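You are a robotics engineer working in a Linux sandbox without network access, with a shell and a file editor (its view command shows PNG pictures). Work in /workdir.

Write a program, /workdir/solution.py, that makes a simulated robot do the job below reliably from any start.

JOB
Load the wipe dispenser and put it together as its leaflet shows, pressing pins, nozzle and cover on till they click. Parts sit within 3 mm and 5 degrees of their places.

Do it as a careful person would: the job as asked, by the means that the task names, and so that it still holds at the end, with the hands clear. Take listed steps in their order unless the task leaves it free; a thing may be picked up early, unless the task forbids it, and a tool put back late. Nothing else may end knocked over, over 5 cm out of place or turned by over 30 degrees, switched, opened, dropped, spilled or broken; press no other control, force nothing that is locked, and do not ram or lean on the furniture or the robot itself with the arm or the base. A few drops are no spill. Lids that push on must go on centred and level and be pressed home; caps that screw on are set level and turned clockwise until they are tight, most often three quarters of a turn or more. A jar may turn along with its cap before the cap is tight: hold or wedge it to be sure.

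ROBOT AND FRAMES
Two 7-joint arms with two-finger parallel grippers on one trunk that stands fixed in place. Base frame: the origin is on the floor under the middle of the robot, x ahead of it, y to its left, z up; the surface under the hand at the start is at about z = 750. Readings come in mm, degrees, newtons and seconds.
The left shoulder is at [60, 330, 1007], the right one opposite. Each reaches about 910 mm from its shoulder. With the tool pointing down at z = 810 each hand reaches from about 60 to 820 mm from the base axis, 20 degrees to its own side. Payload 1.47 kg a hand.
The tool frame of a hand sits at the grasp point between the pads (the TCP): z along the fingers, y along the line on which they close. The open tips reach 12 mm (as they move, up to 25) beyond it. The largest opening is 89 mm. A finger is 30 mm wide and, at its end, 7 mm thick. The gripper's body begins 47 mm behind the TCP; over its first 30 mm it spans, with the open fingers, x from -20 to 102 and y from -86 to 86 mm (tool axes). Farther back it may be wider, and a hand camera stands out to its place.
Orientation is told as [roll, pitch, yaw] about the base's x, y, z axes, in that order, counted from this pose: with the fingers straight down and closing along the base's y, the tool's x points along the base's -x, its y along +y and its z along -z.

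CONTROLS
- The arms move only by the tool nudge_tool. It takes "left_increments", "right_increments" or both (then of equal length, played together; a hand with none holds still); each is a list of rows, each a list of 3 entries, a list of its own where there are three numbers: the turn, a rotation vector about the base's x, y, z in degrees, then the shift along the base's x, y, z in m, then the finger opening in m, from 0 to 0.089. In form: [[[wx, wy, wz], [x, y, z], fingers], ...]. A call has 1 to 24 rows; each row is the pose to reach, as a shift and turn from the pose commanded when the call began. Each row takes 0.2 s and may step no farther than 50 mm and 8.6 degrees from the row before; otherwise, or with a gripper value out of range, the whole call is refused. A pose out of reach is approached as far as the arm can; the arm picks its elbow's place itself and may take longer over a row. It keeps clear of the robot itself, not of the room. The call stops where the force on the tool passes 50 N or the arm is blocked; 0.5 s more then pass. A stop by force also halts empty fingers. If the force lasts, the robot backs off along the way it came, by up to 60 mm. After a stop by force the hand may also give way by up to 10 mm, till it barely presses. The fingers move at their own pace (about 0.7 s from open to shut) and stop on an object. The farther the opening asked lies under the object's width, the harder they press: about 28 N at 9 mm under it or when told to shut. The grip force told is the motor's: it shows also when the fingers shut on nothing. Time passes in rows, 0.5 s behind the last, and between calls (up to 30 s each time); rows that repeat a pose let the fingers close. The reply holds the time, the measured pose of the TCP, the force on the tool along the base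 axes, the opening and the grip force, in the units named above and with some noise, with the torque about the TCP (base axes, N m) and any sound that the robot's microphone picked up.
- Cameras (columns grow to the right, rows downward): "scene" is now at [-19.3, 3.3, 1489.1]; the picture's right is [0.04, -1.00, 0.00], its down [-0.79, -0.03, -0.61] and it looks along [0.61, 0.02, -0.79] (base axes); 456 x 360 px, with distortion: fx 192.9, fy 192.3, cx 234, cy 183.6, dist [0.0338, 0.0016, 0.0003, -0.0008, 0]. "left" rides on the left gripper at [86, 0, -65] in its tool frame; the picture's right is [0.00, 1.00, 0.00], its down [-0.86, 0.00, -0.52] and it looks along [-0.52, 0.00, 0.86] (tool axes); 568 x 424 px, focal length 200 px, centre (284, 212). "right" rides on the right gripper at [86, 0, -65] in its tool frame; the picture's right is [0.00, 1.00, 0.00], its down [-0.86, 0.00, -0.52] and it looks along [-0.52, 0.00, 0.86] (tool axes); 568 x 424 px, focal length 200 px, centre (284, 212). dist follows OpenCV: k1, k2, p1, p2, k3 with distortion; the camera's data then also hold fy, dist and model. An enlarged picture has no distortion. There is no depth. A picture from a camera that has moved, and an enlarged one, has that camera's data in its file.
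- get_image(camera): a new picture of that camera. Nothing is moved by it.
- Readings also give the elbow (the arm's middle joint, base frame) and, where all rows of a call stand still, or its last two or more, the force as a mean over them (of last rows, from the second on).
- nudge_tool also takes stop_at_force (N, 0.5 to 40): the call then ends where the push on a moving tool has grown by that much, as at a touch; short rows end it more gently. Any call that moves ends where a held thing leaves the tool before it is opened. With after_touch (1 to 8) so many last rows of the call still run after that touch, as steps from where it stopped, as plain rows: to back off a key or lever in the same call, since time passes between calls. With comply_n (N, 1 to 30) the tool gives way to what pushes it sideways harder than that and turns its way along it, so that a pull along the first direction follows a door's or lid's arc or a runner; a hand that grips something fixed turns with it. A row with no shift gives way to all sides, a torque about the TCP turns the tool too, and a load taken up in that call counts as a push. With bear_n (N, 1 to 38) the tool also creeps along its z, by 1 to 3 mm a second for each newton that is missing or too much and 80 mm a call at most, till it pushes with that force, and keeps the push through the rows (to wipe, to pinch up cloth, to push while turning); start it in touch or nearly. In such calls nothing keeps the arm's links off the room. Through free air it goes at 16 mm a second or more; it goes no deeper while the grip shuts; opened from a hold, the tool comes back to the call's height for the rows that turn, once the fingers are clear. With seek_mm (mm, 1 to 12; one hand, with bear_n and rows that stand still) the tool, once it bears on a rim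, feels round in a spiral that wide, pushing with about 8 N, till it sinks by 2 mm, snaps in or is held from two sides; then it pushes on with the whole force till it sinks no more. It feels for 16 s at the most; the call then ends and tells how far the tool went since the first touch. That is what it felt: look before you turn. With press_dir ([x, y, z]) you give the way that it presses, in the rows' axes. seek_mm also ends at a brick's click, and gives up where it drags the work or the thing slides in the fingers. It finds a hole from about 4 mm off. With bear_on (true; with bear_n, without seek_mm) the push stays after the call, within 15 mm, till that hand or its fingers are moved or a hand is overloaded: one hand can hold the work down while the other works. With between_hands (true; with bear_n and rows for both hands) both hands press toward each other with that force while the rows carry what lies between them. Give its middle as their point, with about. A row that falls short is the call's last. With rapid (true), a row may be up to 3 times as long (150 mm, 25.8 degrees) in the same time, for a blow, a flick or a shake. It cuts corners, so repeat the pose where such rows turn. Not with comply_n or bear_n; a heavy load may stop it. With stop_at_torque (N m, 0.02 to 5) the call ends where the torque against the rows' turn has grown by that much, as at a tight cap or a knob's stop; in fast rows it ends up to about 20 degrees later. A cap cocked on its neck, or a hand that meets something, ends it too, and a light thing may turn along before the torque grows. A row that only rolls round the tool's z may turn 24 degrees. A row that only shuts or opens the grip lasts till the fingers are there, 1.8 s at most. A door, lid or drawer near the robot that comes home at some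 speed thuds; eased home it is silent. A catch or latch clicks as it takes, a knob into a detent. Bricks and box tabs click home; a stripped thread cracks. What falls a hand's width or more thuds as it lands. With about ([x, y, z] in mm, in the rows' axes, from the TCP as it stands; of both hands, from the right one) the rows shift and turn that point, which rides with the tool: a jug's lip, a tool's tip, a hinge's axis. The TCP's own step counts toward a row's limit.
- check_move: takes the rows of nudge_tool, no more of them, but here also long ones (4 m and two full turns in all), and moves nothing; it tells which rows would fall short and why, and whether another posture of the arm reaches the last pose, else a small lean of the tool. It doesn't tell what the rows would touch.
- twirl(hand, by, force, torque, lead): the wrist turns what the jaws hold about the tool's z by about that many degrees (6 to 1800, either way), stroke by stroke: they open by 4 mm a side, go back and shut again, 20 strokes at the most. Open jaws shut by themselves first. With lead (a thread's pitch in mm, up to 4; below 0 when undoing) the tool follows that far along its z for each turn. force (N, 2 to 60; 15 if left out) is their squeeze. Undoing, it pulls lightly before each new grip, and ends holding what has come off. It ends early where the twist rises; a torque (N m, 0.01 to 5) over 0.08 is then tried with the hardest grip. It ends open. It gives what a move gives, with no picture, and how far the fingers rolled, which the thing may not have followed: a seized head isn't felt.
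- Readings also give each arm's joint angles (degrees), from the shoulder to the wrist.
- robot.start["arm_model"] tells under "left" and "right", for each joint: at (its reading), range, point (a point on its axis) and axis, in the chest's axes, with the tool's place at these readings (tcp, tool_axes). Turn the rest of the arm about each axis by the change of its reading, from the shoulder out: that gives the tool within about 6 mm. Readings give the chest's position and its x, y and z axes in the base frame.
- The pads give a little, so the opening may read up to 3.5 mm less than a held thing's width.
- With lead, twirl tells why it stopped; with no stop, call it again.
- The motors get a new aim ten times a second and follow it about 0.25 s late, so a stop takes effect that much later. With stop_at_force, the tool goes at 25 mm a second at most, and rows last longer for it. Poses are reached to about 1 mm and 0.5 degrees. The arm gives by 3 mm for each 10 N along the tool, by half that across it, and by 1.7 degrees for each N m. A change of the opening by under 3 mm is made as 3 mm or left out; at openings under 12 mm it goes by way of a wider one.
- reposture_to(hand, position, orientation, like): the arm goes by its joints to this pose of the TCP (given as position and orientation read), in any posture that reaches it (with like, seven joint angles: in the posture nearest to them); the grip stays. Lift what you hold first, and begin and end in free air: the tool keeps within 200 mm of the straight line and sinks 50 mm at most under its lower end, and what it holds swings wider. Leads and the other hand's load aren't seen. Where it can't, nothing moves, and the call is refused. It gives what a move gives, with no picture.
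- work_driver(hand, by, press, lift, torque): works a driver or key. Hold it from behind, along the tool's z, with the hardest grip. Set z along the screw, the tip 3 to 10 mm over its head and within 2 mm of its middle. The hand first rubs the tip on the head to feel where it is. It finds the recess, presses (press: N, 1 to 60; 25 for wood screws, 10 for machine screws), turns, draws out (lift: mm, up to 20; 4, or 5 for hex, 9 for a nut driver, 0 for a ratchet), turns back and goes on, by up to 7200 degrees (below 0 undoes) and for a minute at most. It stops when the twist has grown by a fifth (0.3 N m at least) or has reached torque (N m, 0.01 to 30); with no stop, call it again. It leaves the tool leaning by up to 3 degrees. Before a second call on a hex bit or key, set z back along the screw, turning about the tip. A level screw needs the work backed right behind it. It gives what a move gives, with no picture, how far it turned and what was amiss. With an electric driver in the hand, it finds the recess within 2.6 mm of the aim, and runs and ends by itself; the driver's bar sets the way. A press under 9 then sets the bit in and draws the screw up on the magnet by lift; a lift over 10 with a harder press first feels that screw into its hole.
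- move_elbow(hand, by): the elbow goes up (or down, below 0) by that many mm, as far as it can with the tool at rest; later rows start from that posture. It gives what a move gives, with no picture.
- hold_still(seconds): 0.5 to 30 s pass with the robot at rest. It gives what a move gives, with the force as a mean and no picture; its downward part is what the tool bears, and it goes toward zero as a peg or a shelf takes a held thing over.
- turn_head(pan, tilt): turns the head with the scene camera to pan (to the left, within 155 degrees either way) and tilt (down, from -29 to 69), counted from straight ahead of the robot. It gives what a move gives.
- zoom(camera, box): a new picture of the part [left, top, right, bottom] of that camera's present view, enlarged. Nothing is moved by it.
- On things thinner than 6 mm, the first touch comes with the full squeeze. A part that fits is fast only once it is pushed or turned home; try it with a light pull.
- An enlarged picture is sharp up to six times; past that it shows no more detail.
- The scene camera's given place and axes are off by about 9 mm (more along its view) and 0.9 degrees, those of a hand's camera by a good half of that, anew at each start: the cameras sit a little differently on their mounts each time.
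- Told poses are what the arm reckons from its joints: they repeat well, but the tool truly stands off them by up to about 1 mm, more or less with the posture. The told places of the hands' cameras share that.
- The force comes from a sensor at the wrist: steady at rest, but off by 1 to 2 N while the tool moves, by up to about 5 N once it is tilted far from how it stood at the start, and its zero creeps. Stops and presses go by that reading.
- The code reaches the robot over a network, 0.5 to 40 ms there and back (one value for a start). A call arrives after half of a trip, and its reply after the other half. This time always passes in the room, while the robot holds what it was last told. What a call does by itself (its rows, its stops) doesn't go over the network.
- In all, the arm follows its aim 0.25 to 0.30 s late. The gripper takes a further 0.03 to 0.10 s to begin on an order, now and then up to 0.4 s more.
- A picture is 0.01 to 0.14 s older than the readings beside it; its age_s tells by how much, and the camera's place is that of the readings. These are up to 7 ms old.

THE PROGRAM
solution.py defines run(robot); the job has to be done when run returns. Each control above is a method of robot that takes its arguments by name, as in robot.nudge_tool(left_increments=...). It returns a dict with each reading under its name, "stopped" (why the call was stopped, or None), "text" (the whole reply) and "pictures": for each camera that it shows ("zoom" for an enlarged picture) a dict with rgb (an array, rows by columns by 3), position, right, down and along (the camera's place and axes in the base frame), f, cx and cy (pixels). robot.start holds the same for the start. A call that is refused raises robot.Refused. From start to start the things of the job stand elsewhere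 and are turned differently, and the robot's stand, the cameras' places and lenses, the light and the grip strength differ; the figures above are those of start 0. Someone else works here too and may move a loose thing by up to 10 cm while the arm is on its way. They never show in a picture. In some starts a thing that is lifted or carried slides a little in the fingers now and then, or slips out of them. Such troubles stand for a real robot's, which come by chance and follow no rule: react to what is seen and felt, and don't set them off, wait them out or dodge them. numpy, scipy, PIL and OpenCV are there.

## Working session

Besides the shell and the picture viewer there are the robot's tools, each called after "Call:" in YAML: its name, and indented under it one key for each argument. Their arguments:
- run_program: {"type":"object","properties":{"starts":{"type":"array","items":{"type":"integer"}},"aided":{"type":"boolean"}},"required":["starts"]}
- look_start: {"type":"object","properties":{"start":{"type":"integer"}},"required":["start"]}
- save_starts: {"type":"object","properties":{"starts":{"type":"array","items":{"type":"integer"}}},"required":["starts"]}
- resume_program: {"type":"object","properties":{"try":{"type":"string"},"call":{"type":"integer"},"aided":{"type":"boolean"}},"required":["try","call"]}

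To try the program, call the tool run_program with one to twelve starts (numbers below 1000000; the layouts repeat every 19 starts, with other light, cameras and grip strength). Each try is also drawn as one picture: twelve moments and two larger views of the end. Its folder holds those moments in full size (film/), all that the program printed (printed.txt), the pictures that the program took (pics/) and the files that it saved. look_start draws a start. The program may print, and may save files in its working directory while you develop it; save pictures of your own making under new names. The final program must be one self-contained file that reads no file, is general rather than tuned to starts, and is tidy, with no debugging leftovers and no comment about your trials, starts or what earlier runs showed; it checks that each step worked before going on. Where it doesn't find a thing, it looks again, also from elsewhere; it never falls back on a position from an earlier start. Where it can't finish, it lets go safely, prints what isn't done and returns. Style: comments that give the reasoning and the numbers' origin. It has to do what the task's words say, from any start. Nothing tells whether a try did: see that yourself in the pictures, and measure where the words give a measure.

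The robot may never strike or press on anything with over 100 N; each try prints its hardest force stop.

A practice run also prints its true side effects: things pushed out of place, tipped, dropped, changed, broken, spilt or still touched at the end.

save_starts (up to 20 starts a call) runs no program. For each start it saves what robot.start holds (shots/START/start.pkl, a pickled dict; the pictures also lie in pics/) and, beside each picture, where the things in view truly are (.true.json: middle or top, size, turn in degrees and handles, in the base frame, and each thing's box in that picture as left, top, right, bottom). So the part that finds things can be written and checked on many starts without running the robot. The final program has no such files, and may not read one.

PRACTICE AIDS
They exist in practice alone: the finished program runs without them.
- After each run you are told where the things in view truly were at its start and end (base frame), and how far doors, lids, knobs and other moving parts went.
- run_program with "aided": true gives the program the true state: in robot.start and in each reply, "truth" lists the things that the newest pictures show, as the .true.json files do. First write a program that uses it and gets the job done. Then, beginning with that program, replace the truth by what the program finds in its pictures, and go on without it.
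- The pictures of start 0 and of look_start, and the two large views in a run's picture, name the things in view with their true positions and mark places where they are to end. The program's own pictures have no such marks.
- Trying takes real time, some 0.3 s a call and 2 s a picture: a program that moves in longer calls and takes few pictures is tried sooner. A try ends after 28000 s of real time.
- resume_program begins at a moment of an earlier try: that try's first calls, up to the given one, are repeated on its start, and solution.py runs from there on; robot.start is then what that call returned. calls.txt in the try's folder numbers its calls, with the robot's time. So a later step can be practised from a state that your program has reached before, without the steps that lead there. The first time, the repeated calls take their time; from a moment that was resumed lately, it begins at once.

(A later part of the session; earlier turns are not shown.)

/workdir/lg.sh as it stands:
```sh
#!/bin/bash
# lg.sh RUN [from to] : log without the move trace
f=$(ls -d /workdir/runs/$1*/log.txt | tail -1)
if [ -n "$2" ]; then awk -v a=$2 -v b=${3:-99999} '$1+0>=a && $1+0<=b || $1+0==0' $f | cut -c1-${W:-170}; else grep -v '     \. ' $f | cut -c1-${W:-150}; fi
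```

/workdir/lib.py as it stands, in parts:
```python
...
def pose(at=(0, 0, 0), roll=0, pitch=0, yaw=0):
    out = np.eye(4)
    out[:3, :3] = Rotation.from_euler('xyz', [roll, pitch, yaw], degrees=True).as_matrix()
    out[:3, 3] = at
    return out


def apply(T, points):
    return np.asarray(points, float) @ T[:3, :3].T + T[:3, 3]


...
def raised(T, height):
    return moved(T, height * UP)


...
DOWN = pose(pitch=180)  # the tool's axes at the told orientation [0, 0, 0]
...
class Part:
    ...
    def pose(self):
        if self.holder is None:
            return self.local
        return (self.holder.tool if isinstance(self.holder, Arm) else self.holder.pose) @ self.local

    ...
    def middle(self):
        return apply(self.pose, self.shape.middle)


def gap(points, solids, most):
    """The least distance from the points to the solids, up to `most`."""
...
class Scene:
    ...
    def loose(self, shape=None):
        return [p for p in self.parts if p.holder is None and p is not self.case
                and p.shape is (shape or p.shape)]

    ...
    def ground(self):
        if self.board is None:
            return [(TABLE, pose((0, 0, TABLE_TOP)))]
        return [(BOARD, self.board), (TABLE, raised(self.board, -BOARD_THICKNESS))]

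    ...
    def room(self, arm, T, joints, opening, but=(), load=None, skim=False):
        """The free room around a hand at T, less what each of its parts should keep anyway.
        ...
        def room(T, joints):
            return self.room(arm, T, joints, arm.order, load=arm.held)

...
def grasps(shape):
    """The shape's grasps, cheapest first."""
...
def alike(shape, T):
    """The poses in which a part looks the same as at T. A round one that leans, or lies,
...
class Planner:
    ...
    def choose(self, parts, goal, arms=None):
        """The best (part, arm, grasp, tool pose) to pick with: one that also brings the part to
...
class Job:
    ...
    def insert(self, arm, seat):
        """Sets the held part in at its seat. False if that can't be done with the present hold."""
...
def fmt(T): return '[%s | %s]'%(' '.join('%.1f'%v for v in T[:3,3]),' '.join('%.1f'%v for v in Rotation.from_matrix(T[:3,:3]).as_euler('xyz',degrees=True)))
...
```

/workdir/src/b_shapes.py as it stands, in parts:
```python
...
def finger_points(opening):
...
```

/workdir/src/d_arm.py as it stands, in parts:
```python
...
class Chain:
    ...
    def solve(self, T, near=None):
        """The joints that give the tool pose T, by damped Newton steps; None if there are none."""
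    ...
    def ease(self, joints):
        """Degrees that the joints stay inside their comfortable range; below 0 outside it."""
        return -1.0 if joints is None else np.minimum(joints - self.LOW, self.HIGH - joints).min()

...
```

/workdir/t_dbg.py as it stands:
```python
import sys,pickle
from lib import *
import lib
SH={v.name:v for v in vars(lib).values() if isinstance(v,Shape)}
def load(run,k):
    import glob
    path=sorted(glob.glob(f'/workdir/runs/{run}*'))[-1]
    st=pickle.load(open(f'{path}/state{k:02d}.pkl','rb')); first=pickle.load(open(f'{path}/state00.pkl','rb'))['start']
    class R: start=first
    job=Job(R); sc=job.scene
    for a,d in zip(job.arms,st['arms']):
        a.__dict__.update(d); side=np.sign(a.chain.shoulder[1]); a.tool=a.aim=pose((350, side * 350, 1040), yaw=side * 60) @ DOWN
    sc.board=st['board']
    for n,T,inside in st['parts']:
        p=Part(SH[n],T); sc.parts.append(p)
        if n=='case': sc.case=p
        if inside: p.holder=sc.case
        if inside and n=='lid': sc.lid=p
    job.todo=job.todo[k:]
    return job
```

Call:
run_program:
  starts: [38,39,40,41,42,43,44,45,46,47,48,49]
  aided: true

```text
start 38: the program ran to its end; ended at 678 s after 488 calls; force stops 0; side effects: none; picture: runs/024_start38/film.png
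truly, at the start (base frame, mm): moisture pad middle [660.0, 225.0, 775.0], turned -90.0 degrees; wipe refill middle [567.0, 189.0, 770.0], turned 68.0 degrees; wipe refill middle [461.0, 248.0, 770.0], turned 91.0 degrees; weight plate middle [447.0, 62.0, 769.0], turned -80.0 degrees; side window middle [555.0, 376.0, 792.0], turned 0.0 degrees; side window middle [555.0, 336.0, 792.0], turned 0.0 degrees; dispenser lid middle [665.0, -280.0, 773.0], turned 127.0 degrees; corner pin middle [585.0, -122.0, 770.0], turned 21.0 degrees; corner pin middle [492.0, -208.0, 770.0], turned -105.0 degrees; corner pin middle [460.0, -155.0, 770.0], turned 113.0 degrees; corner pin middle [485.0, -95.0, 770.0], turned 27.0 degrees; nozzle middle [398.0, -121.0, 770.0], turned 172.0 degrees; nozzle cover middle [488.0, -286.0, 775.0], turned -179.0 degrees; dispenser case middle [600.0, 10.0, 798.0], turned -90.0 degrees; dispenser parts board middle [555.0, 10.0, 764.0], turned -90.0 degrees; wet wipe middle [829.0, -236.0, 759.0], its own corners [[840.0, -217.0, 756.0], [875.0, -194.0, 753.0], [780.0, -283.0, 772.0], [788.0, -295.0, 750.0]], 27% lying open
truly, at the end (base frame, mm): moisture pad middle [602.0, 9.0, 779.0], turned -90.0 degrees; wipe refill middle [601.0, 10.0, 792.0], turned -90.0 degrees; wipe refill middle [601.0, 10.0, 808.0], turned -90.0 degrees; weight plate middle [601.0, 11.0, 823.0], turned -90.0 degrees; side window middle [564.0, 10.0, 804.0], turned -90.0 degrees; side window middle [637.0, 10.0, 804.0], turned -90.0 degrees; dispenser lid middle [600.0, 10.0, 839.0], turned -90.0 degrees; corner pin middle [571.0, 85.0, 837.0], turned 75.0 degrees; corner pin middle [629.0, 85.0, 838.0], turned 87.0 degrees; corner pin middle [629.0,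 -65.0, 838.0], turned -65.0 degrees; corner pin middle [571.0, -65.0, 837.0], turned 45.0 degrees; nozzle middle [600.0, 10.0, 851.0], turned 75.0 degrees; nozzle cover middle [600.0, 10.0, 863.0], turned -141.0 degrees
truly, parts that move: navy bottle lid turns from 0 (shut) to 150 (open) degrees: -0 at the start, -0 to -0 on the way, -0 at the end
DONE

start 39: the program ran to its end; ended at 761 s after 523 calls; force stops 0; side effects: none; picture: runs/024_start39/film.png
truly, at the start (base frame, mm): moisture pad middle [660.0, 175.0, 775.0], turned -90.0 degrees; wipe refill middle [433.0, 149.0, 770.0], turned -85.0 degrees; wipe refill middle [450.0, 293.0, 770.0], turned 0.0 degrees; weight plate middle [477.0, -46.0, 769.0], turned -122.0 degrees; side window middle [555.0, 326.0, 792.0], turned 0.0 degrees; side window middle [555.0, 286.0, 792.0], turned 0.0 degrees; dispenser lid middle [671.0, -336.0, 773.0], turned -123.0 degrees; corner pin middle [460.0, 62.0, 770.0], turned 73.0 degrees; corner pin middle [442.0, -269.0, 770.0], turned -80.0 degrees; corner pin middle [583.0, -172.0, 770.0], turned 43.0 degrees; corner pin middle [506.0, -424.0, 770.0], turned -115.0 degrees; nozzle middle [403.0, -188.0, 770.0], turned -16.0 degrees; nozzle cover middle [426.0, -391.0, 775.0], turned 32.0 degrees; dispenser case middle [600.0, -40.0, 798.0], turned -90.0 degrees; dispenser parts board middle [555.0, -40.0, 764.0], turned -90.0 degrees; dispenser leaflet middle [821.0, 0.0, 883.0], turned -90.0 degrees
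truly, at the end (base frame, mm): moisture pad middle [599.0, -41.0, 779.0], turned 90.0 degrees; wipe refill middle [598.0, -40.0, 792.0], turned 90.0 degrees; wipe refill middle [598.0, -41.0, 808.0], turned -90.0 degrees; weight plate middle [598.0, -41.0, 823.0], turned 90.0 degrees; side window middle [634.0, -41.0, 804.0], turned 91.0 degrees; side window middle [561.0, -41.0, 804.0], turned -90.0 degrees; dispenser lid middle [598.0, -41.0, 839.0], turned -90.0 degrees; corner pin middle [626.0, 34.0, 837.0], turned 82.0 degrees; corner pin middle [569.0, -116.0, 838.0], turned -76.0 degrees; corner pin middle [568.0, 34.0, 837.0], turned 55.0 degrees; corner pin middle [627.0, -116.0, 837.0], turned -89.0 degrees; nozzle middle [598.0, -41.0, 851.0], turned 7.0 degrees; nozzle cover middle [598.0, -41.0, 863.0], turned -24.0 degrees
truly, parts that move: navy bottle lid turns from 0 (shut) to 150 (open) degrees: -0 at the start, -0 to -0 on the way, -0 at the end
DONE

start 40: the program ran to its end; ended at 226 s after 148 calls; force stops 0; side effects: none; picture: runs/024_start40/film.png
truly, at the start (base frame, mm): moisture pad middle [560.0, 225.0, 775.0], turned -90.0 degrees; wipe refill middle [451.0, 231.0, 770.0], turned -70.0 degrees; wipe refill middle [308.0, 251.0, 770.0], turned -98.0 degrees; weight plate middle [365.0, -206.0, 769.0], turned 8.0 degrees; side window middle [455.0, 376.0, 792.0], turned 0.0 degrees; side window middle [455.0, 336.0, 792.0], turned 0.0 degrees; dispenser lid middle [579.0, -267.0, 773.0], turned -117.0 degrees; corner pin middle [286.0, -129.0, 763.0], turned -95.0 degrees; corner pin middle [397.0, -327.0, 770.0], turned -10.0 degrees; corner pin middle [483.0, -377.0, 770.0], turned -4.0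 degrees; corner pin middle [479.0, -229.0, 770.0], turned -71.0 degrees; nozzle middle [286.0, 138.0, 765.0], turned -81.0 degrees; nozzle cover middle [319.0, -340.0, 775.0], turned -61.0 degrees; dispenser case middle [500.0, 10.0, 798.0], turned -90.0 degrees; dispenser leaflet middle [721.0, 50.0, 883.0], turned -90.0 degrees; dispenser parts board middle [455.0, 10.0, 764.0], turned -90.0 degrees
truly, at the end (base frame, mm): moisture pad middle [500.0, 9.0, 779.0], turned 90.0 degrees; wipe refill middle [500.0, 10.0, 792.0], turned 90.0 degrees; wipe refill middle [308.0, 251.0, 770.0], turned -98.0 degrees; weight plate middle [365.0, -206.0, 769.0], turned 8.0 degrees; side window middle [455.0, 376.0, 792.0], turned 0.0 degrees; side window middle [455.0, 336.0, 792.0], turned 0.0 degrees; dispenser lid middle [579.0, -267.0, 773.0], turned -117.0 degrees; corner pin middle [286.0, -129.0, 763.0], turned -95.0 degrees; corner pin middle [397.0, -327.0, 770.0], turned -10.0 degrees; corner pin middle [483.0, -377.0, 770.0], turned -4.0 degrees; corner pin middle [479.0, -229.0, 770.0], turned -71.0 degrees; nozzle middle [286.0, 138.0, 765.0], turned -81.0 degrees; nozzle cover middle [319.0, -340.0, 775.0], turned -61.0 degrees; dispenser case middle [500.0, 10.0, 798.0], turned -90.0 degrees; dispenser parts board middle [455.0, 10.0, 764.0], turned -90.0 degrees; dispenser leaflet middle [721.0, 50.0, 883.0], turned -90.0 degrees
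truly, parts that move: navy bottle lid turns from 0 (shut) to 150 (open) degrees: -0 at the start, -0 to -0 on the way, -0 at the end
FAILED at 2 Retry('the wipe refill cannot be grasped where it is')

start 41: the program ran to its end; ended at 194 s after 135 calls; force stops 0; side effects: none; picture: runs/024_start41/film.png
truly, at the start (base frame, mm): moisture pad middle [560.0, 175.0, 775.0], turned -90.0 degrees; wipe refill middle [335.0, 313.0, 770.0], turned 40.0 degrees; wipe refill middle [345.0, 130.0, 770.0], turned -14.0 degrees; weight plate middle [344.0, -142.0, 769.0], turned 24.0 degrees; side window middle [455.0, 326.0, 792.0], turned 0.0 degrees; side window middle [455.0, 286.0, 792.0], turned 0.0 degrees; dispenser lid middle [525.0, -242.0, 773.0], turned -95.0 degrees; corner pin middle [345.0, -27.0, 770.0], turned 129.0 degrees; corner pin middle [295.0, -355.0, 770.0], turned 85.0 degrees; corner pin middle [387.0, -233.0, 770.0], turned 117.0 degrees; corner pin middle [468.0, -408.0, 770.0], turned 119.0 degrees; nozzle middle [321.0, -253.0, 770.0], turned 146.0 degrees; nozzle cover middle [408.0, -405.0, 775.0], turned -128.0 degrees; dispenser case middle [500.0, -40.0, 798.0], turned -90.0 degrees; dispenser parts board middle [455.0, -40.0, 764.0], turned -90.0 degrees; dispenser leaflet middle [721.0, 0.0, 883.0], turned -90.0 degrees
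truly, at the end (base frame, mm): moisture pad middle [501.0, -41.0, 779.0], turned 91.0 degrees; wipe refill middle [335.0, 313.0, 770.0], turned 40.0 degrees; wipe refill middle [501.0, -40.0, 792.0], turned -90.0 degrees; weight plate middle [344.0, -142.0, 769.0], turned 24.0 degrees; side window middle [455.0, 325.0, 792.0], turned 0.0 degrees; side window middle [455.0, 285.0, 792.0], turned 0.0 degrees; dispenser lid middle [525.0, -242.0, 773.0], turned -95.0 degrees; corner pin middle [344.0, -28.0, 770.0], turned -141.0 degrees; corner pin middle [385.0, -234.0, 770.0], turned -153.0 degrees; corner pin middle [466.0, -409.0, 770.0], turned -152.0 degrees; nozzle middle [321.0, -253.0, 770.0], turned 146.0 degrees; nozzle cover middle [408.0, -405.0, 775.0], turned -128.0 degrees; dispenser case middle [500.0, -40.0, 798.0], turned -90.0 degrees; dispenser parts board middle [455.0, -40.0, 764.0], turned -90.0 degrees; dispenser leaflet middle [721.0, 0.0, 883.0], turned -90.0 degrees; wet wipe middle [728.0, -286.0, 759.0], its own corners [[740.0, -267.0, 756.0], [775.0, -245.0, 753.0], [680.0, -333.0, 772.0], [688.0, -345.0, 750.0]], 27% lying open
FAILED at 2 Retry('the wipe refill cannot be grasped where it is')

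start 42: the program ran to its end; ended at 821 s after 595 calls; force stops 1, the hardest at 50 N; side effects: none; picture: runs/024_start42/film.png
truly, at the start (base frame, mm): moisture pad middle [560.0, 175.0, 775.0], turned -90.0 degrees; wipe refill middle [474.0, 134.0, 770.0], turned -93.0 degrees; wipe refill middle [373.0, 164.0, 770.0], turned 89.0 degrees; weight plate middle [354.0, -94.0, 769.0], turned 113.0 degrees; side window middle [455.0, 326.0, 792.0], turned 0.0 degrees; side window middle [455.0, 286.0, 792.0], turned 0.0 degrees; dispenser lid middle [550.0, -265.0, 773.0], turned -90.0 degrees; corner pin middle [307.0, -229.0, 770.0], turned 120.0 degrees; corner pin middle [505.0, -376.0, 770.0], turned 54.0 degrees; corner pin middle [483.0, -153.0, 770.0], turned 30.0 degrees; corner pin middle [355.0, -347.0, 770.0], turned -121.0 degrees; nozzle middle [317.0, -292.0, 770.0], turned 34.0 degrees; nozzle cover middle [331.0, -407.0, 775.0], turned 132.0 degrees; dispenser case middle [500.0, -40.0, 798.0], turned -90.0 degrees; dispenser parts board middle [455.0, -40.0, 764.0], turned -90.0 degrees; dispenser leaflet middle [721.0, 0.0, 883.0], turned -90.0 degrees
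truly, at the end (base frame, mm): moisture pad middle [501.0, -41.0, 779.0], turned -90.0 degrees; wipe refill middle [500.0, -40.0, 808.0], turned 90.0 degrees; wipe refill middle [501.0, -41.0, 792.0], turned 90.0 degrees; weight plate middle [500.0, -41.0, 823.0], turned 90.0 degrees; side window middle [537.0, -41.0, 804.0], turned -90.0 degrees; side window middle [464.0, -41.0, 804.0], turned -90.0 degrees; dispenser lid middle [501.0, -41.0, 839.0], turned -90.0 degrees; corner pin middle [472.0, 34.0, 838.0], turned 86.0 degrees; corner pin middle [536.0, 21.0, 848.0], turned -164.0 degrees; corner pin middle [471.0, -116.0, 838.0], turned -179.0 degrees; corner pin middle [529.0, -116.0, 838.0], turned 73.0 degrees; nozzle middle [501.0, -41.0, 851.0], turned 26.0 degrees; nozzle cover middle [501.0, -41.0, 863.0], turned -110.0 degrees; dispenser case middle [501.0, -41.0, 798.0], turned -90.0 degrees; dispenser parts board middle [455.0, -40.0, 764.0], turned -90.0 degrees
DONE

start 43: the program ran to its end; ended at 610 s after 412 calls; force stops 0; side effects: none; picture: runs/024_start43/film.png
truly, at the start (base frame, mm): moisture pad middle [710.0, 325.0, 775.0], turned -90.0 degrees; wipe refill middle [610.0, 325.0, 770.0], turned -90.0 degrees; wipe refill middle [488.0, 375.0, 770.0], turned 6.0 degrees; weight plate middle [533.0, 190.0, 769.0], turned 1.0 degrees; side window middle [605.0, 476.0, 792.0], turned 0.0 degrees; side window middle [605.0, 436.0, 792.0], turned 0.0 degrees; dispenser lid middle [700.0, -115.0, 773.0], turned -90.0 degrees; corner pin middle [572.0, -98.0, 770.0], turned -117.0 degrees; corner pin middle [460.0, -123.0, 770.0], turned -55.0 degrees; corner pin middle [553.0, -63.0, 770.0], turned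 -150.0 degrees; corner pin middle [627.0, -224.0, 770.0], turned 167.0 degrees; nozzle middle [522.0, -141.0, 770.0], turned -7.0 degrees; nozzle cover middle [547.0, -207.0, 775.0], turned 10.0 degrees
truly, at the end (base frame, mm): moisture pad middle [651.0, 110.0, 779.0], turned 90.0 degrees; wipe refill middle [651.0, 109.0, 792.0], turned 90.0 degrees; wipe refill middle [650.0, 110.0, 808.0], turned -90.0 degrees; weight plate middle [650.0, 111.0, 823.0], turned 90.0 degrees; side window middle [614.0, 110.0, 804.0], turned 90.0 degrees; side window middle [687.0, 110.0, 804.0], turned -90.0 degrees; dispenser lid middle [650.0, 110.0, 839.0], turned -90.0 degrees; corner pin middle [574.0, -99.0, 770.0], turned -27.0 degrees; corner pin middle [679.0, 35.0, 838.0], turned 62.0 degrees; corner pin middle [679.0, 185.0, 837.0], turned 91.0 degrees; corner pin middle [621.0, 35.0, 838.0], turned -87.0 degrees; nozzle middle [522.0, -141.0, 770.0], turned -7.0 degrees; nozzle cover middle [547.0, -207.0, 775.0], turned 10.0 degrees; dispenser case middle [650.0, 110.0, 798.0], turned -90.0 degrees; dispenser parts board middle [605.0, 110.0, 764.0], turned -90.0 degrees; dispenser leaflet middle [871.0, 150.0, 883.0], turned -90.0 degrees
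FAILED at 10 Retry('the corner pin cannot be grasped where it is')

start 44: the program ran to its end; ended at 746 s after 527 calls; force stops 0; side effects: none; picture: runs/024_start44/film.png
truly, at the start (base frame, mm): moisture pad middle [660.0, 175.0, 775.0], turned -90.0 degrees; wipe refill middle [560.0, 175.0, 770.0], turned -90.0 degrees; wipe refill middle [451.0, 75.0, 770.0], turned -158.0 degrees; weight plate middle [437.0, -77.0, 769.0], turned -153.0 degrees; side window middle [555.0, 326.0, 792.0], turned 0.0 degrees; side window middle [555.0, 286.0, 792.0], turned 0.0 degrees; dispenser lid middle [649.0, -365.0, 773.0], turned 178.0 degrees; corner pin middle [600.0, 88.0, 770.0], turned -54.0 degrees; corner pin middle [504.0, -196.0, 770.0], turned 148.0 degrees; corner pin middle [437.0, -239.0, 770.0], turned -33.0 degrees; corner pin middle [523.0, -372.0, 770.0], turned 94.0 degrees; nozzle middle [405.0, -186.0, 770.0], turned -147.0 degrees; nozzle cover middle [451.0, -357.0, 775.0], turned 82.0 degrees; dispenser case middle [600.0, -40.0, 798.0], turned -90.0 degrees; dispenser parts board middle [555.0, -40.0, 764.0], turned -90.0 degrees
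truly, at the end (base frame, mm): moisture pad middle [600.0, -40.0, 779.0], turned -90.0 degrees; wipe refill middle [601.0, -40.0, 792.0], turned -90.0 degrees; wipe refill middle [600.0, -40.0, 808.0], turned -90.0 degrees; weight plate middle [600.0, -40.0, 823.0], turned -90.0 degrees; side window middle [637.0, -40.0, 804.0], turned -90.0 degrees; side window middle [564.0, -40.0, 804.0], turned -90.0 degrees; dispenser lid middle [600.0, -40.0, 839.0], turned -90.0 degrees; corner pin middle [629.0, 35.0, 837.0], turned 62.0 degrees; corner pin middle [571.0, 35.0, 838.0], turned -166.0 degrees; corner pin middle [629.0, -115.0, 838.0], turned -90.0 degrees; corner pin middle [571.0, -115.0, 837.0], turned -155.0 degrees; nozzle middle [600.0, -40.0, 851.0], turned -154.0 degrees; nozzle cover middle [600.0, -40.0, 863.0], turned 100.0 degrees
truly, parts that move: navy bottle lid turns from 0 (shut) to 150 (open) degrees: -0 at the start, -0 to -0 on the way, -0 at the end
DONE

start 45: the program ran to its end; ended at 342 s after 229 calls; force stops 0; side effects: none; picture: runs/024_start45/film.png
truly, at the start (base frame, mm): moisture pad middle [560.0, 225.0, 775.0], turned -90.0 degrees; wipe refill middle [478.0, 178.0, 770.0], turned 102.0 degrees; wipe refill middle [340.0, 296.0, 770.0], turned 66.0 degrees; weight plate middle [353.0, 41.0, 769.0], turned -132.0 degrees; side window middle [455.0, 376.0, 792.0], turned 0.0 degrees; side window middle [455.0, 336.0, 792.0], turned 0.0 degrees; dispenser lid middle [550.0, -215.0, 773.0], turned -90.0 degrees; corner pin middle [463.0, -372.0, 770.0], turned 60.0 degrees; corner pin middle [335.0, -268.0, 770.0], turned -142.0 degrees; corner pin middle [375.0, -89.0, 770.0],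 turned 131.0 degrees; corner pin middle [315.0, -227.0, 770.0], turned 102.0 degrees; nozzle middle [390.0, -168.0, 770.0], turned 45.0 degrees; nozzle cover middle [404.0, -372.0, 775.0], turned -7.0 degrees; dispenser case middle [500.0, 10.0, 798.0], turned -90.0 degrees; dispenser parts board middle [455.0, 10.0, 764.0], turned -90.0 degrees; dispenser leaflet middle [721.0, 50.0, 883.0], turned -90.0 degrees
truly, at the end (base frame, mm): moisture pad middle [502.0, 9.0, 779.0], turned 89.0 degrees; wipe refill middle [501.0, 10.0, 792.0], turned 90.0 degrees; wipe refill middle [501.0, 9.0, 808.0], turned 90.0 degrees; weight plate middle [501.0, 11.0, 823.0], turned -90.0 degrees; side window middle [537.0, 10.0, 804.0], turned -90.0 degrees; side window middle [503.0, 159.0, 764.0], turned -59.0 degrees; dispenser lid middle [550.0, -215.0, 773.0], turned -90.0 degrees; corner pin middle [369.0, 171.0, 770.0], turned -180.0 degrees; corner pin middle [336.0, -269.0, 770.0], turned -53.0 degrees; corner pin middle [376.0, -87.0, 770.0], turned 41.0 degrees; corner pin middle [317.0, -226.0, 770.0], turned 12.0 degrees; nozzle middle [390.0, -168.0, 770.0], turned 45.0 degrees; nozzle cover middle [404.0, -372.0, 775.0], turned -7.0 degrees; dispenser case middle [500.0, 10.0, 798.0], turned -90.0 degrees; dispenser parts board middle [455.0, 10.0, 764.0], turned -90.0 degrees; dispenser leaflet middle [721.0, 50.0, 883.0], turned -90.0 degrees
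FAILED at 5 Retry('the side window cannot be grasped where it is')

start 46: the program ran to its end; ended at 354 s after 248 calls; force stops 0; side effects: none; picture: runs/024_start46/film.png
truly, at the start (base frame, mm): moisture pad middle [560.0, 175.0, 775.0], turned -90.0 degrees; wipe refill middle [460.0, 175.0, 770.0], turned -90.0 degrees; wipe refill middle [324.0, 265.0, 770.0], turned 68.0 degrees; weight plate middle [291.0, -109.0, 768.0], turned 88.0 degrees; side window middle [455.0, 326.0, 792.0], turned 0.0 degrees; side window middle [455.0, 286.0, 792.0], turned 0.0 degrees; dispenser lid middle [550.0, -265.0, 773.0], turned -90.0 degrees; corner pin middle [423.0, 4.0, 770.0], turned -59.0 degrees; corner pin middle [418.0, -235.0, 770.0], turned -144.0 degrees; corner pin middle [402.0, -307.0, 770.0], turned -47.0 degrees; corner pin middle [348.0, -183.0, 770.0], turned -114.0 degrees; nozzle middle [403.0, -144.0, 770.0], turned 114.0 degrees; nozzle cover middle [473.0, -402.0, 775.0], turned -66.0 degrees; dispenser case middle [500.0, -40.0, 798.0], turned -90.0 degrees; dispenser parts board middle [455.0, -40.0, 764.0], turned -90.0 degrees; dispenser leaflet middle [721.0, 0.0, 883.0], turned -90.0 degrees
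truly, at the end (base frame, mm): moisture pad middle [500.0, -41.0, 779.0], turned -90.0 degrees; wipe refill middle [500.0, -40.0, 792.0], turned -90.0 degrees; wipe refill middle [500.0, -40.0, 808.0], turned 90.0 degrees; weight plate middle [500.0, -40.0, 823.0], turned 90.0 degrees; side window middle [455.0, 326.0, 792.0], turned 0.0 degrees; side window middle [537.0, -40.0, 804.0], turned -90.0 degrees; dispenser lid middle [550.0, -265.0, 773.0], turned -90.0 degrees; corner pin middle [423.0, 4.0, 770.0], turned -59.0 degrees; corner pin middle [418.0, -235.0, 770.0], turned -144.0 degrees; corner pin middle [402.0, -307.0, 770.0], turned -47.0 degrees; corner pin middle [348.0, -183.0, 770.0], turned -114.0 degrees; nozzle middle [403.0, -144.0, 770.0], turned 114.0 degrees; nozzle cover middle [473.0, -402.0, 775.0], turned -66.0 degrees; dispenser case middle [500.0, -40.0, 798.0], turned -90.0 degrees; dispenser parts board middle [455.0, -40.0, 764.0], turned -90.0 degrees; dispenser leaflet middle [721.0, 0.0, 883.0], turned -90.0 degrees
truly, parts that move: navy bottle lid turns from 0 (shut) to 150 (open) degrees: -0 at the start, -0 to -0 on the way, -0 at the end
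FAILED at 5 Retry('the side window cannot be grasped where it is')

start 47: the program ran to its end; ended at 909 s after 656 calls; force stops 0; side effects: none; picture: runs/024_start47/film.png
truly, at the start (base frame, mm): moisture pad middle [510.0, 225.0, 775.0], turned -90.0 degrees; wipe refill middle [410.0, 225.0, 770.0], turned -90.0 degrees; wipe refill middle [287.0, 232.0, 770.0], turned 59.0 degrees; weight plate middle [336.0, 11.0, 769.0], turned -113.0 degrees; side window middle [405.0, 376.0, 792.0], turned 0.0 degrees; side window middle [405.0, 336.0, 792.0], turned 0.0 degrees; dispenser lid middle [500.0, -215.0, 773.0], turned -90.0 degrees; corner pin middle [296.0, -316.0, 770.0], turned -157.0 degrees; corner pin middle [364.0, -107.0, 770.0], turned -61.0 degrees; corner pin middle [430.0, -157.0, 770.0], turned -87.0 degrees; corner pin middle [384.0, -369.0, 770.0], turned -145.0 degrees; nozzle middle [232.0, -261.0, 764.0], turned 139.0 degrees; nozzle cover middle [236.0, -133.0, 772.0], turned 101.0 degrees; dispenser case middle [450.0, 10.0, 798.0], turned -90.0 degrees; dispenser parts board middle [405.0, 10.0, 764.0], turned -90.0 degrees; dispenser leaflet middle [671.0, 50.0, 883.0], turned -90.0 degrees
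truly, at the end (base frame, mm): moisture pad middle [450.0, 10.0, 779.0], turned -90.0 degrees; wipe refill middle [450.0, 10.0, 792.0], turned -90.0 degrees; wipe refill middle [450.0, 10.0, 808.0], turned 90.0 degrees; weight plate middle [450.0, 11.0, 823.0], turned -90.0 degrees; side window middle [413.0, 8.0, 804.0], turned 90.0 degrees; side window middle [486.0, 9.0, 804.0], turned -90.0 degrees; dispenser lid middle [450.0, 9.0, 839.0], turned 90.0 degrees; corner pin middle [420.0, 84.0, 838.0], turned 42.0 degrees; corner pin middle [478.0, 84.0, 837.0], turned 71.0 degrees; corner pin middle [480.0, -66.0, 838.0], turned 56.0 degrees; corner pin middle [422.0, -66.0, 837.0], turned 78.0 degrees; nozzle middle [450.0, 9.0, 851.0], turned 144.0 degrees; nozzle cover middle [450.0, 9.0, 863.0], turned -2.0 degrees; dispenser case middle [450.0, 9.0, 798.0], turned -90.0 degrees; dispenser parts board middle [405.0, 10.0, 764.0], turned -90.0 degrees; wet wipe middle [678.0, -236.0, 759.0], its own corners [[690.0, -217.0, 756.0], [725.0, -195.0, 753.0], [630.0, -283.0, 772.0], [638.0, -295.0, 750.0]], 27% lying open
DONE

start 48: the program ran to its end; ended at 421 s after 307 calls; force stops 0; side effects: none; picture: runs/024_start48/film.png
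truly, at the start (base frame, mm): moisture pad middle [560.0, 225.0, 775.0], turned -90.0 degrees; wipe refill middle [363.0, 215.0, 770.0], turned -5.0 degrees; wipe refill middle [351.0, 333.0, 770.0], turned -97.0 degrees; weight plate middle [371.0, -111.0, 769.0], turned -111.0 degrees; side window middle [455.0, 376.0, 792.0], turned 0.0 degrees; side window middle [455.0, 336.0, 792.0], turned 0.0 degrees; dispenser lid middle [559.0, -282.0, 773.0], turned -103.0 degrees; corner pin middle [463.0, -354.0, 770.0], turned -115.0 degrees; corner pin middle [356.0, -365.0, 770.0], turned 124.0 degrees; corner pin middle [370.0, -325.0, 770.0], turned 71.0 degrees; corner pin middle [421.0, -300.0, 770.0], turned 164.0 degrees; nozzle middle [285.0, 145.0, 765.0], turned 7.0 degrees; nozzle cover middle [304.0, -327.0, 775.0], turned -13.0 degrees; dispenser case middle [500.0, 10.0, 798.0], turned -90.0 degrees; dispenser parts board middle [455.0, 10.0, 764.0], turned -90.0 degrees; dispenser leaflet middle [721.0, 50.0, 883.0], turned -90.0 degrees
truly, at the end (base frame, mm): moisture pad middle [500.0, 43.0, 816.0], turned -90.0 degrees; wipe refill middle [363.0, 215.0, 770.0], turned -5.0 degrees; wipe refill middle [351.0, 333.0, 770.0], turned -97.0 degrees; weight plate middle [371.0, -111.0, 769.0], turned -111.0 degrees; side window middle [455.0, 376.0, 792.0], turned 0.0 degrees; side window middle [455.0, 336.0, 792.0], turned 0.0 degrees; dispenser lid middle [559.0, -282.0, 773.0], turned -103.0 degrees; corner pin middle [465.0, -355.0, 770.0], turned -30.0 degrees; corner pin middle [354.0, -366.0, 770.0], turned -148.0 degrees; corner pin middle [372.0, -325.0, 770.0], turned -15.0 degrees; corner pin middle [420.0, -302.0, 770.0], turned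 -113.0 degrees; nozzle middle [285.0, 145.0, 765.0], turned 7.0 degrees; nozzle cover middle [304.0, -327.0, 775.0], turned -13.0 degrees; dispenser case middle [500.0, 10.0, 798.0], turned -90.0 degrees; dispenser parts board middle [455.0, 10.0, 764.0], turned -90.0 degrees; dispenser leaflet middle [721.0, 50.0, 883.0], turned -90.0 degrees
truly, parts that move: navy bottle lid turns from 0 (shut) to 150 (open) degrees: -0 at the start, -0 to -0 on the way, -0 at the end
FAILED at 0 Retry('no moisture pad is to be seen')

start 49: the program ran to its end; ended at 698 s after 476 calls; force stops 0; side effects: none; picture: runs/024_start49/film.png
truly, at the start (base frame, mm): moisture pad middle [660.0, 275.0, 775.0], turned -90.0 degrees; wipe refill middle [442.0, 389.0, 770.0], turned -124.0 degrees; wipe refill middle [473.0, 237.0, 770.0], turned 77.0 degrees; weight plate middle [435.0, -33.0, 769.0], turned -18.0 degrees; side window middle [555.0, 426.0, 792.0], turned 0.0 degrees; side window middle [555.0, 386.0, 792.0], turned 0.0 degrees; dispenser lid middle [672.0, -249.0, 773.0], turned -129.0 degrees; corner pin middle [505.0, 61.0, 770.0], turned -73.0 degrees; corner pin middle [531.0, -56.0, 770.0], turned -81.0 degrees; corner pin middle [448.0, 39.0, 770.0], turned -59.0 degrees; corner pin middle [452.0, -302.0, 770.0], turned -166.0 degrees; nozzle middle [610.0, -118.0, 770.0], turned 27.0 degrees; nozzle cover middle [387.0, -287.0, 773.0], turned 77.0 degrees; dispenser case middle [600.0, 60.0, 798.0], turned -90.0 degrees; dispenser parts board middle [555.0, 60.0, 764.0], turned -90.0 degrees
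truly, at the end (base frame, mm): moisture pad middle [601.0, 60.0, 779.0], turned 90.0 degrees; wipe refill middle [600.0, 60.0, 808.0], turned -90.0 degrees; wipe refill middle [601.0, 60.0, 792.0], turned 90.0 degrees; weight plate middle [435.0, -33.0, 769.0], turned -18.0 degrees; side window middle [555.0, 426.0, 792.0], turned 0.0 degrees; side window middle [555.0, 386.0, 792.0], turned 0.0 degrees; dispenser lid middle [672.0, -249.0, 773.0], turned -129.0 degrees; corner pin middle [505.0, 61.0, 770.0], turned -73.0 degrees; corner pin middle [531.0, -56.0, 770.0], turned -81.0 degrees; corner pin middle [448.0, 39.0, 770.0], turned -59.0 degrees; corner pin middle [452.0, -302.0, 770.0], turned -166.0 degrees; nozzle middle [610.0, -118.0, 770.0], turned 27.0 degrees; nozzle cover middle [387.0, -287.0, 773.0], turned 77.0 degrees; dispenser case middle [600.0, 60.0, 798.0], turned -90.0 degrees; dispenser parts board middle [555.0, 60.0, 764.0], turned -90.0 degrees; dispenser leaflet middle [821.0, 100.0, 883.0], turned -90.0 degrees
truly, parts that move: navy bottle lid turns from 0 (shut) to 150 (open) degrees: -0 at the start, -0 to -0 on the way, -0 at the end
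FAILED at 3 Retry('no weight plate is to be seen')
```

```bash
cd /workdir; for s in 40 41 43 45 46; do echo "=== $s"; ./lg.sh 024_start$s | grep -v -E "^  File|^    |Traceback|track|in hand|aligned|lowered|spot|slot" | tail -22; done
```

```text
=== 40
  63 found side window [456.0 377.9 761.7 | 0.6 -0.1 -0.3]
  99 STATE 0
  99 pick moisture pad left [560.3 224.6 793.4 | -0.2 -0.0 -90.2] 57 73 0
 102 far [560.0 224.6 769.0 | -0.1 -0.0 -90.3] 1.0
 104 near [559.9 224.6 768.9 | -0.1 -0.2 -90.3] 1.0
 107 gripped 53.3 5.2 [-0.32  0.01 -0.13]
 121 check [-0.7 0.4 10.2 | -0.1 0.2 -180.0] 0.98 off [ 0.43  0.66 -1.82] [-0.19 -0.07  0.03]
 121 STATE 1
 121 pick wipe refill left [451.0 230.9 787.9 | 0.0 0.0 -70.4] 56 72 0
 124 far [451.1 230.9 762.0 | 0.0 0.1 -70.4] 0.94
 126 near [451.0 231.0 761.9 | 0.0 0.1 -70.5] 0.88
 129 gripped 55.9 7.9 [-0.41  0.28 -0.14]
 143 check [0.0 0.7 21.2 | 0.3 -0.4 179.9] 0.99 off [ 0.67 -0.01 -0.82] [ 0.45  0.3  -0.1 ]
 143 STATE 2
 143 RETRY the wipe refill cannot be grasped where it is
 144 RETRY the wipe refill cannot be grasped where it is
 145 RETRY the wipe refill cannot be grasped where it is
 146 RETRY the wipe refill cannot be grasped where it is
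 147 RETRY the wipe refill cannot be grasped where it is
 148 RETRY the wipe refill cannot be grasped where it is
<run_path>.Retry: the wipe refill cannot be grasped where it is
 148 real 256.97
=== 41
  81 staged [319.7 26.2 770.1 | -60.1 90.0 0.0]
  81 STATE 0
  81 pick moisture pad left [559.8 179.7 793.9 | -0.1 0.0 -88.9] 57 73 0
  87 far [560.2 175.1 769.6 | -0.1 -0.1 -88.7] 1.0
  89 near [560.2 174.8 769.4 | -0.1 -0.2 -88.7] 1.0
  92 gripped 53.7 7.1 [-0.13  0.01 -0.37]
 106 check [-0.5 0.6 11.5 | -0.2 -0.3 -179.2] 0.93 off [ 0.58  0.47 -0.49] [ 0.28 -0.15  0.78]
 106 STATE 1
 106 pick wipe refill left [345.9 129.6 788.2 | -0.0 -0.0 167.1] 56 72 0
 109 far [345.3 130.0 762.9 | 0.1 0.1 -12.8] 1.0
 111 near [345.3 129.8 762.8 | -0.0 0.1 -12.8] 1.0
 114 gripped 56.7 11.1 [-0.22 -0.09 -0.21]
 130 check [-0.6 -0.2 21.9 | 0.0 -0.8 -179.8] 1.0 off [-0.18  0.56 -0.13] [0.76 0.06 0.2 ]
 130 STATE 2
 130 RETRY the wipe refill cannot be grasped where it is
 131 RETRY the wipe refill cannot be grasped where it is
 132 RETRY the wipe refill cannot be grasped where it is
 133 RETRY the wipe refill cannot be grasped where it is
 134 RETRY the wipe refill cannot be grasped where it is
 135 RETRY the wipe refill cannot be grasped where it is
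<run_path>.Retry: the wipe refill cannot be grasped where it is
 135 real 213.88
=== 43
 394 press 10.95 [0.22 0.27 5.07] [0.2 0.2] False
 395 press 10.65 [ 0.8  -0.27  5.93] [-0.5  0.3] False
 396 press 9.95 [-0.04  0.38  8.04] [0.4 0.3] False
 397 press 6.15 [1.16 0.28 5.6 ] [-0.5  0.1] False
 398 press 5.85 [0.52 0.83 7.98] [-0.2  0. ] False
 399 press 5.65 [0.12 0.31 9.39] [0.  0.3] False
 400 press 5.25 [ 0.33  0.29 11.46] [-0.2  0.3] False
 401 press 4.85 [-0.05  0.46 13.84] [0.  0.3] False
 402 press 4.35 [ 0.49  0.65 15.16] [-0.4  0.2] False
 403 press 3.95 [-0.3   0.97 17.75] [-0.2  0.2] False
 404 press 3.55 [-1.22  1.16 19.91] [0.5 0.3] False
 405 press 3.55 [-0.13  0.73 20.6 ] [-0.3  0.5] False
 406 press -0.65 [ 0.2   1.1  18.84] [0.1 0.1] True
 407 STATE 10
 407 RETRY the corner pin cannot be grasped where it is
 408 RETRY the corner pin cannot be grasped where it is
 409 RETRY the corner pin cannot be grasped where it is
 410 RETRY the corner pin cannot be grasped where it is
 411 RETRY the corner pin cannot be grasped where it is
 412 RETRY the corner pin cannot be grasped where it is
<run_path>.Retry: the corner pin cannot be grasped where it is
 412 real 830.83
=== 45
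 186 RETRY the side window slipped out of the fingers
 191 found side window [477.6 143.7 763.7 | 90.0 0.0 120.8]
 191 pick side window left [455.4 376.2 832.5 | -1.0 0.0 179.9] 4 20 0
 194 far [454.7 375.1 761.6 | 0.1 -0.1 -0.3] 1.0
 196 near [454.5 374.9 761.9 | -0.0 0.2 -0.2] 1.0
 199 gripped 4.2 25.6 [-0.31  0.28  0.47]
 214 check [1.7 36.5 13.1 | -0.0 0.0 180.0] 1.0 off [-0.05 -1.72 -1.26] [-0.02 -0.04 -0.05]
 218 press 0.12 [-0.24  0.06  0.65] [0. 0.] False
 219 press -0.08 [ 0.05 -0.67  2.92] [-0.8 -0.1] False
 220 press -0.08 [-0.26 -0.1   5.66] [ 0.1 -0.1] False
 221 press -0.08 [-1.39  0.78  8.78] [ 0.1 -0.1] False
 222 press -0.08 [-0.48 -0.25 10.73] [0. 0.] False
 223 press -0.18 [-0.38  0.31 13.2 ] [-0.1  0. ] False
 224 STATE 5
 224 RETRY the side window cannot be grasped where it is
 225 RETRY the side window cannot be grasped where it is
 226 RETRY the side window cannot be grasped where it is
 227 RETRY the side window cannot be grasped where it is
 228 RETRY the side window cannot be grasped where it is
 229 RETRY the side window cannot be grasped where it is
<run_path>.Retry: the side window cannot be grasped where it is
 229 real 383.77
=== 46
 192 check [-0.1 0.2 37.0 | 0.2 -0.6 -179.9] 1.0 off [ 0.25  0.14 -1.  ] [0.62 0.18 0.07]
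 192 STATE 3
 192 pick weight plate right [280.1 -99.0 784.6 | 22.8 -16.2 -100.2] 24 32 0
 197 far [294.1 -109.9 761.2 | 22.1 0.8 -92.4] 0.88
 199 near [294.1 -109.7 761.5 | 22.1 0.9 -92.5] 0.9
 202 gripped 24.1 27.9 [0.09 0.15 0.05]
 215 check [-0.2 -0.0 53.1 | 0.1 -0.2 0.2] 0.97 off [-0.01  0.18 -0.91] [-0.18 -0.12  0.16]
 215 STATE 4
 215 pick side window left [455.1 287.2 833.0 | 0.4 -0.0 179.8] 4 20 0
 220 far [454.4 285.3 762.1 | -1.3 0.4 -0.5] 0.73
 222 near [454.3 284.8 762.4 | -2.0 0.7 -0.3] 0.89
 225 gripped 4.1 25.8 [-0.35 -0.44 -0.04]
 243 check [1.7 37.2 10.9 | -0.1 0.0 -179.9] 0.0 off [ 0.68 -1.72 -1.06] [-0.01 -0.11  0.14]
 243 STATE 5
 243 RETRY the side window cannot be grasped where it is
 244 RETRY the side window cannot be grasped where it is
 245 RETRY the side window cannot be grasped where it is
 246 RETRY the side window cannot be grasped where it is
 247 RETRY the side window cannot be grasped where it is
 248 RETRY the side window cannot be grasped where it is
<run_path>.Retry: the side window cannot be grasped where it is
 248 real 400.24
```

```bash
cd /workdir && cat > /tmp/d3.py <<'EOF'
import sys; sys.path.insert(0,'/workdir')
from t_dbg import *
def why(run,k,top=4):
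    job=load(run,k); sc=job.scene; sh,seat=job.todo[0]
    for part in sc.loose(sh):
        print(run,sh.name,fmt(part.pose),part.middle.round(1))
        try: r=job.planner.choose([part],sc.case.pose@seat); print('choose ok',r[1].side,fmt(r[3]@DOWN))
        except Retry as e: print(e)
        rows=[]
        for g in grasps(sh):
          for arm in sc.arms:
            for A in alike(sh,part.pose):
                T=A@g.tool
                if T[2,2]>-0.4: continue
                q=arm.chain.solve(T); e=arm.chain.ease(q)
                if q is None: continue
                r=min(sc.room(arm,T,q,o,[part],skim=True) for o in (g.wide,g.width))
                way=[raised(T,60),T@pose((0,0,-100))]
                e2=[arm.chain.ease(arm.chain.solve(W,q)) for W in way]
                way+=[raised(T,25)]+[T@pose((0,0,-d)) for d in (12,30,60)]
                r2=[sc.room(arm,W,q,g.wide,[part],skim=True) for W in way]
                tips=apply(T,finger_points(round(g.wide)))
                rows.append((round(min(e/3,r,min(e2)/3,min(r2)),1),arm.side,fmt(T@DOWN),g.width,g.wide,round(e),round(r,1),np.round(e2),np.round(r2,1),q.round(),round(gap(tips,sc.ground(),15),2)))
        for r in sorted(rows,key=lambda r:-r[0])[:top]: print('   ',*r)
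if __name__=='__main__':
  for a in sys.argv[1:]:
    r,k=a.split(':'); why(r,int(k))
EOF
OMP_NUM_THREADS=1 python3 /tmp/d3.py 024_start40:2 024_start41:2 024_start43:10 024_start45:5 024_start46:5
```

```text
024_start40 wipe refill [366.0 -205.8 752.3 | 0.0 0.1 7.8] [ 366.  -205.8  760.3]
the wipe refill cannot be grasped where it is
    -432.4 left [337.0 -209.8 782.5 | 0.0 -24.9 7.8] 56 72 11 -432.4 [10.  6.] [15.  10.4 15.  15.  15.  15. ] [ 69.  37.   0.  99. -36.  44. -76.] -0.97
    -432.4 right [337.0 -209.8 782.5 | 0.0 -24.9 7.8] 56 72 -17 -432.4 [-3. -8.] [15.  10.4 15.  15.  15.  15. ] [  12.   -8.    0.  164. -117.    2.  -59.] -0.97
    -432.4 left [337.0 -209.8 782.5 | -0.0 24.9 -172.2] 56 72 11 -432.4 [10.  6.] [15.  10.4 15.  15.  15.  15. ] [ 69.  37.   0.  99. -36.  44. 104.] -0.97
    -432.4 right [337.0 -209.8 782.5 | -0.0 24.9 -172.2] 56 72 -17 -432.4 [-3. -8.] [15.  10.4 15.  15.  15.  15. ] [  12.   -8.    0.  164. -117.    2.  121.] -0.97
024_start41 wipe refill [628.5 307.4 763.5 | -28.5 -0.2 -89.1] [632.4 307.5 770.5]
the wipe refill cannot be grasped where it is
    -52.2 left [643.0 307.0 790.0 | -31.0 -22.0 -76.6] 56 72 17 -44.9 [14. -1.] [-23.8 -52.2 -41.1 -45.4 -45.1 -45.4] [-7. 62.  0. 52. 22. 96. 86.] 0.4
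    -52.2 left [643.4 277.0 790.1 | -31.0 -22.0 -76.6] 56 72 19 -44.9 [17. -1.] [-23.8 -52.2 -41.1 -45.5 -45.1 -45.5] [-5. 61.  0. 54. 23. 94. 88.] 0.49
    -52.2 left [643.0 307.0 790.0 | -31.0 -22.0 -76.6] 56 64 17 -45.0 [14. -1.] [-23.8 -52.2 -38.3 -45.4 -45.1 -45.4] [-7. 62.  0. 52. 22. 96. 86.] 0.69
    -52.2 left [643.4 277.0 790.1 | -31.0 -22.0 -76.6] 56 64 19 -44.9 [17. -1.] [-23.8 -52.2 -38.3 -45.5 -45.1 -45.5] [-5. 61.  0. 54. 23. 94. 88.] 0.78
024_start43 corner pin [566.1 -109.9 770.1 | -24.0 90.0 38.2] [572.4 -97.9 770.1]
the corner pin cannot be grasped where it is
    -0.8 left [563.6 -93.3 787.9 | -0.0 -0.0 152.2] 27 35 40 -0.8 [38. 35.] [15.  15.   9.9  0.  14.6 15. ] [40. 49.  0. 75. -0. 56. 12.] 1.16
    -0.8 right [563.6 -93.3 787.9 | -0.0 -0.0 152.2] 27 35 28 -0.8 [35. 41.] [15.  15.   9.9  0.  14.6 15. ] [ 25.  30.   0. 108.  -0.  43.  53.] 1.16
    -0.8 right [563.6 -93.3 787.9 | 0.0 -0.0 -27.8] 27 35 28 -0.8 [31. 31.] [15.  15.   9.9  0.  14.6 15. ] [  25.   30.    0.  108.   -0.   43. -127.] 1.16
    -1.1 left [565.9 -110.3 787.9 | 0.0 -0.0 62.2] 7.2 15.2 35 -1.1 [32. 29.] [15.  15.   9.4  1.9 14.1 15. ] [ 41.  52.   0.  70.  -0.  58. -77.] 0.44
024_start45 side window [477.6 143.7 763.7 | 90.0 0.0 120.8] [502.9 158.8 763.7]
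the side window cannot be grasped where it is
    -10.7 left [473.6 141.3 787.1 | 0.0 45.0 -149.2] 55 71 17 -10.7 [27. 27.] [ 5.  15.  -8.7 -9.4 -8.9 -9. ] [ 38.  15.   0. 138. -83.  42. 141.] 2.92
    -10.7 right [473.6 141.3 787.1 | 0.0 45.0 -149.2] 55 71 -18 -10.7 [-4. -8.] [ 5.  15.  -8.7 -9.4 -8.9 -9. ] [  47.   34.    0.  109. -118.   13.  130.] 2.92
    -10.7 left [473.6 141.3 787.1 | 0.0 45.0 -149.2] 55 63 17 -10.7 [27. 27.] [ 8.1 15.  -8.7 -9.4 -8.7 -8.7] [ 38.  15.   0. 138. -83.  42. 141.] 1.52
    -10.7 right [473.6 141.3 787.1 | 0.0 45.0 -149.2] 55 63 -18 -10.7 [-4. -8.] [ 8.1 15.  -8.7 -9.4 -8.7 -8.7] [  47.   34.    0.  109. -118.   13.  130.] 1.52
024_start46 side window [290.5 -109.1 752.1 | 90.0 -0.0 2.3] [ 291.7 -138.6  752.1]
the side window cannot be grasped where it is
    -583.4 right [293.1 -172.7 775.4 | 0.0 45.0 -87.7] 55 71 2 -583.4 [ 7. 10.] [ 15.   15.    8.1 -60.    6.3  15. ] [   8.   -4.    0.  166.   79.   46. -156.] -5.18
    -583.4 right [293.1 -172.7 775.4 | 0.0 45.0 -87.7] 55 63 2 -583.4 [ 7. 10.] [  15.    15.     8.8 -200.9    5.8   15. ] [   8.   -4.    0.  166.   79.   46. -156.] -4.7
    -583.5 left [290.3 -104.5 775.4 | -0.0 45.0 92.3] 55 71 -26 -583.5 [-13.  -6.] [ 15.   15.   15.  -60.2  15.   15. ] [  59.   18.    0.  136.  126.   25. -150.] -5.18
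    -583.5 right [290.3 -104.5 775.4 | -0.0 45.0 92.3] 55 71 -5 -583.5 [-2. -3.] [ 15.   15.   15.  -60.2  15.   15. ] [ 60.  23.   0. 127. -24.  72. 163.] -5.18
```

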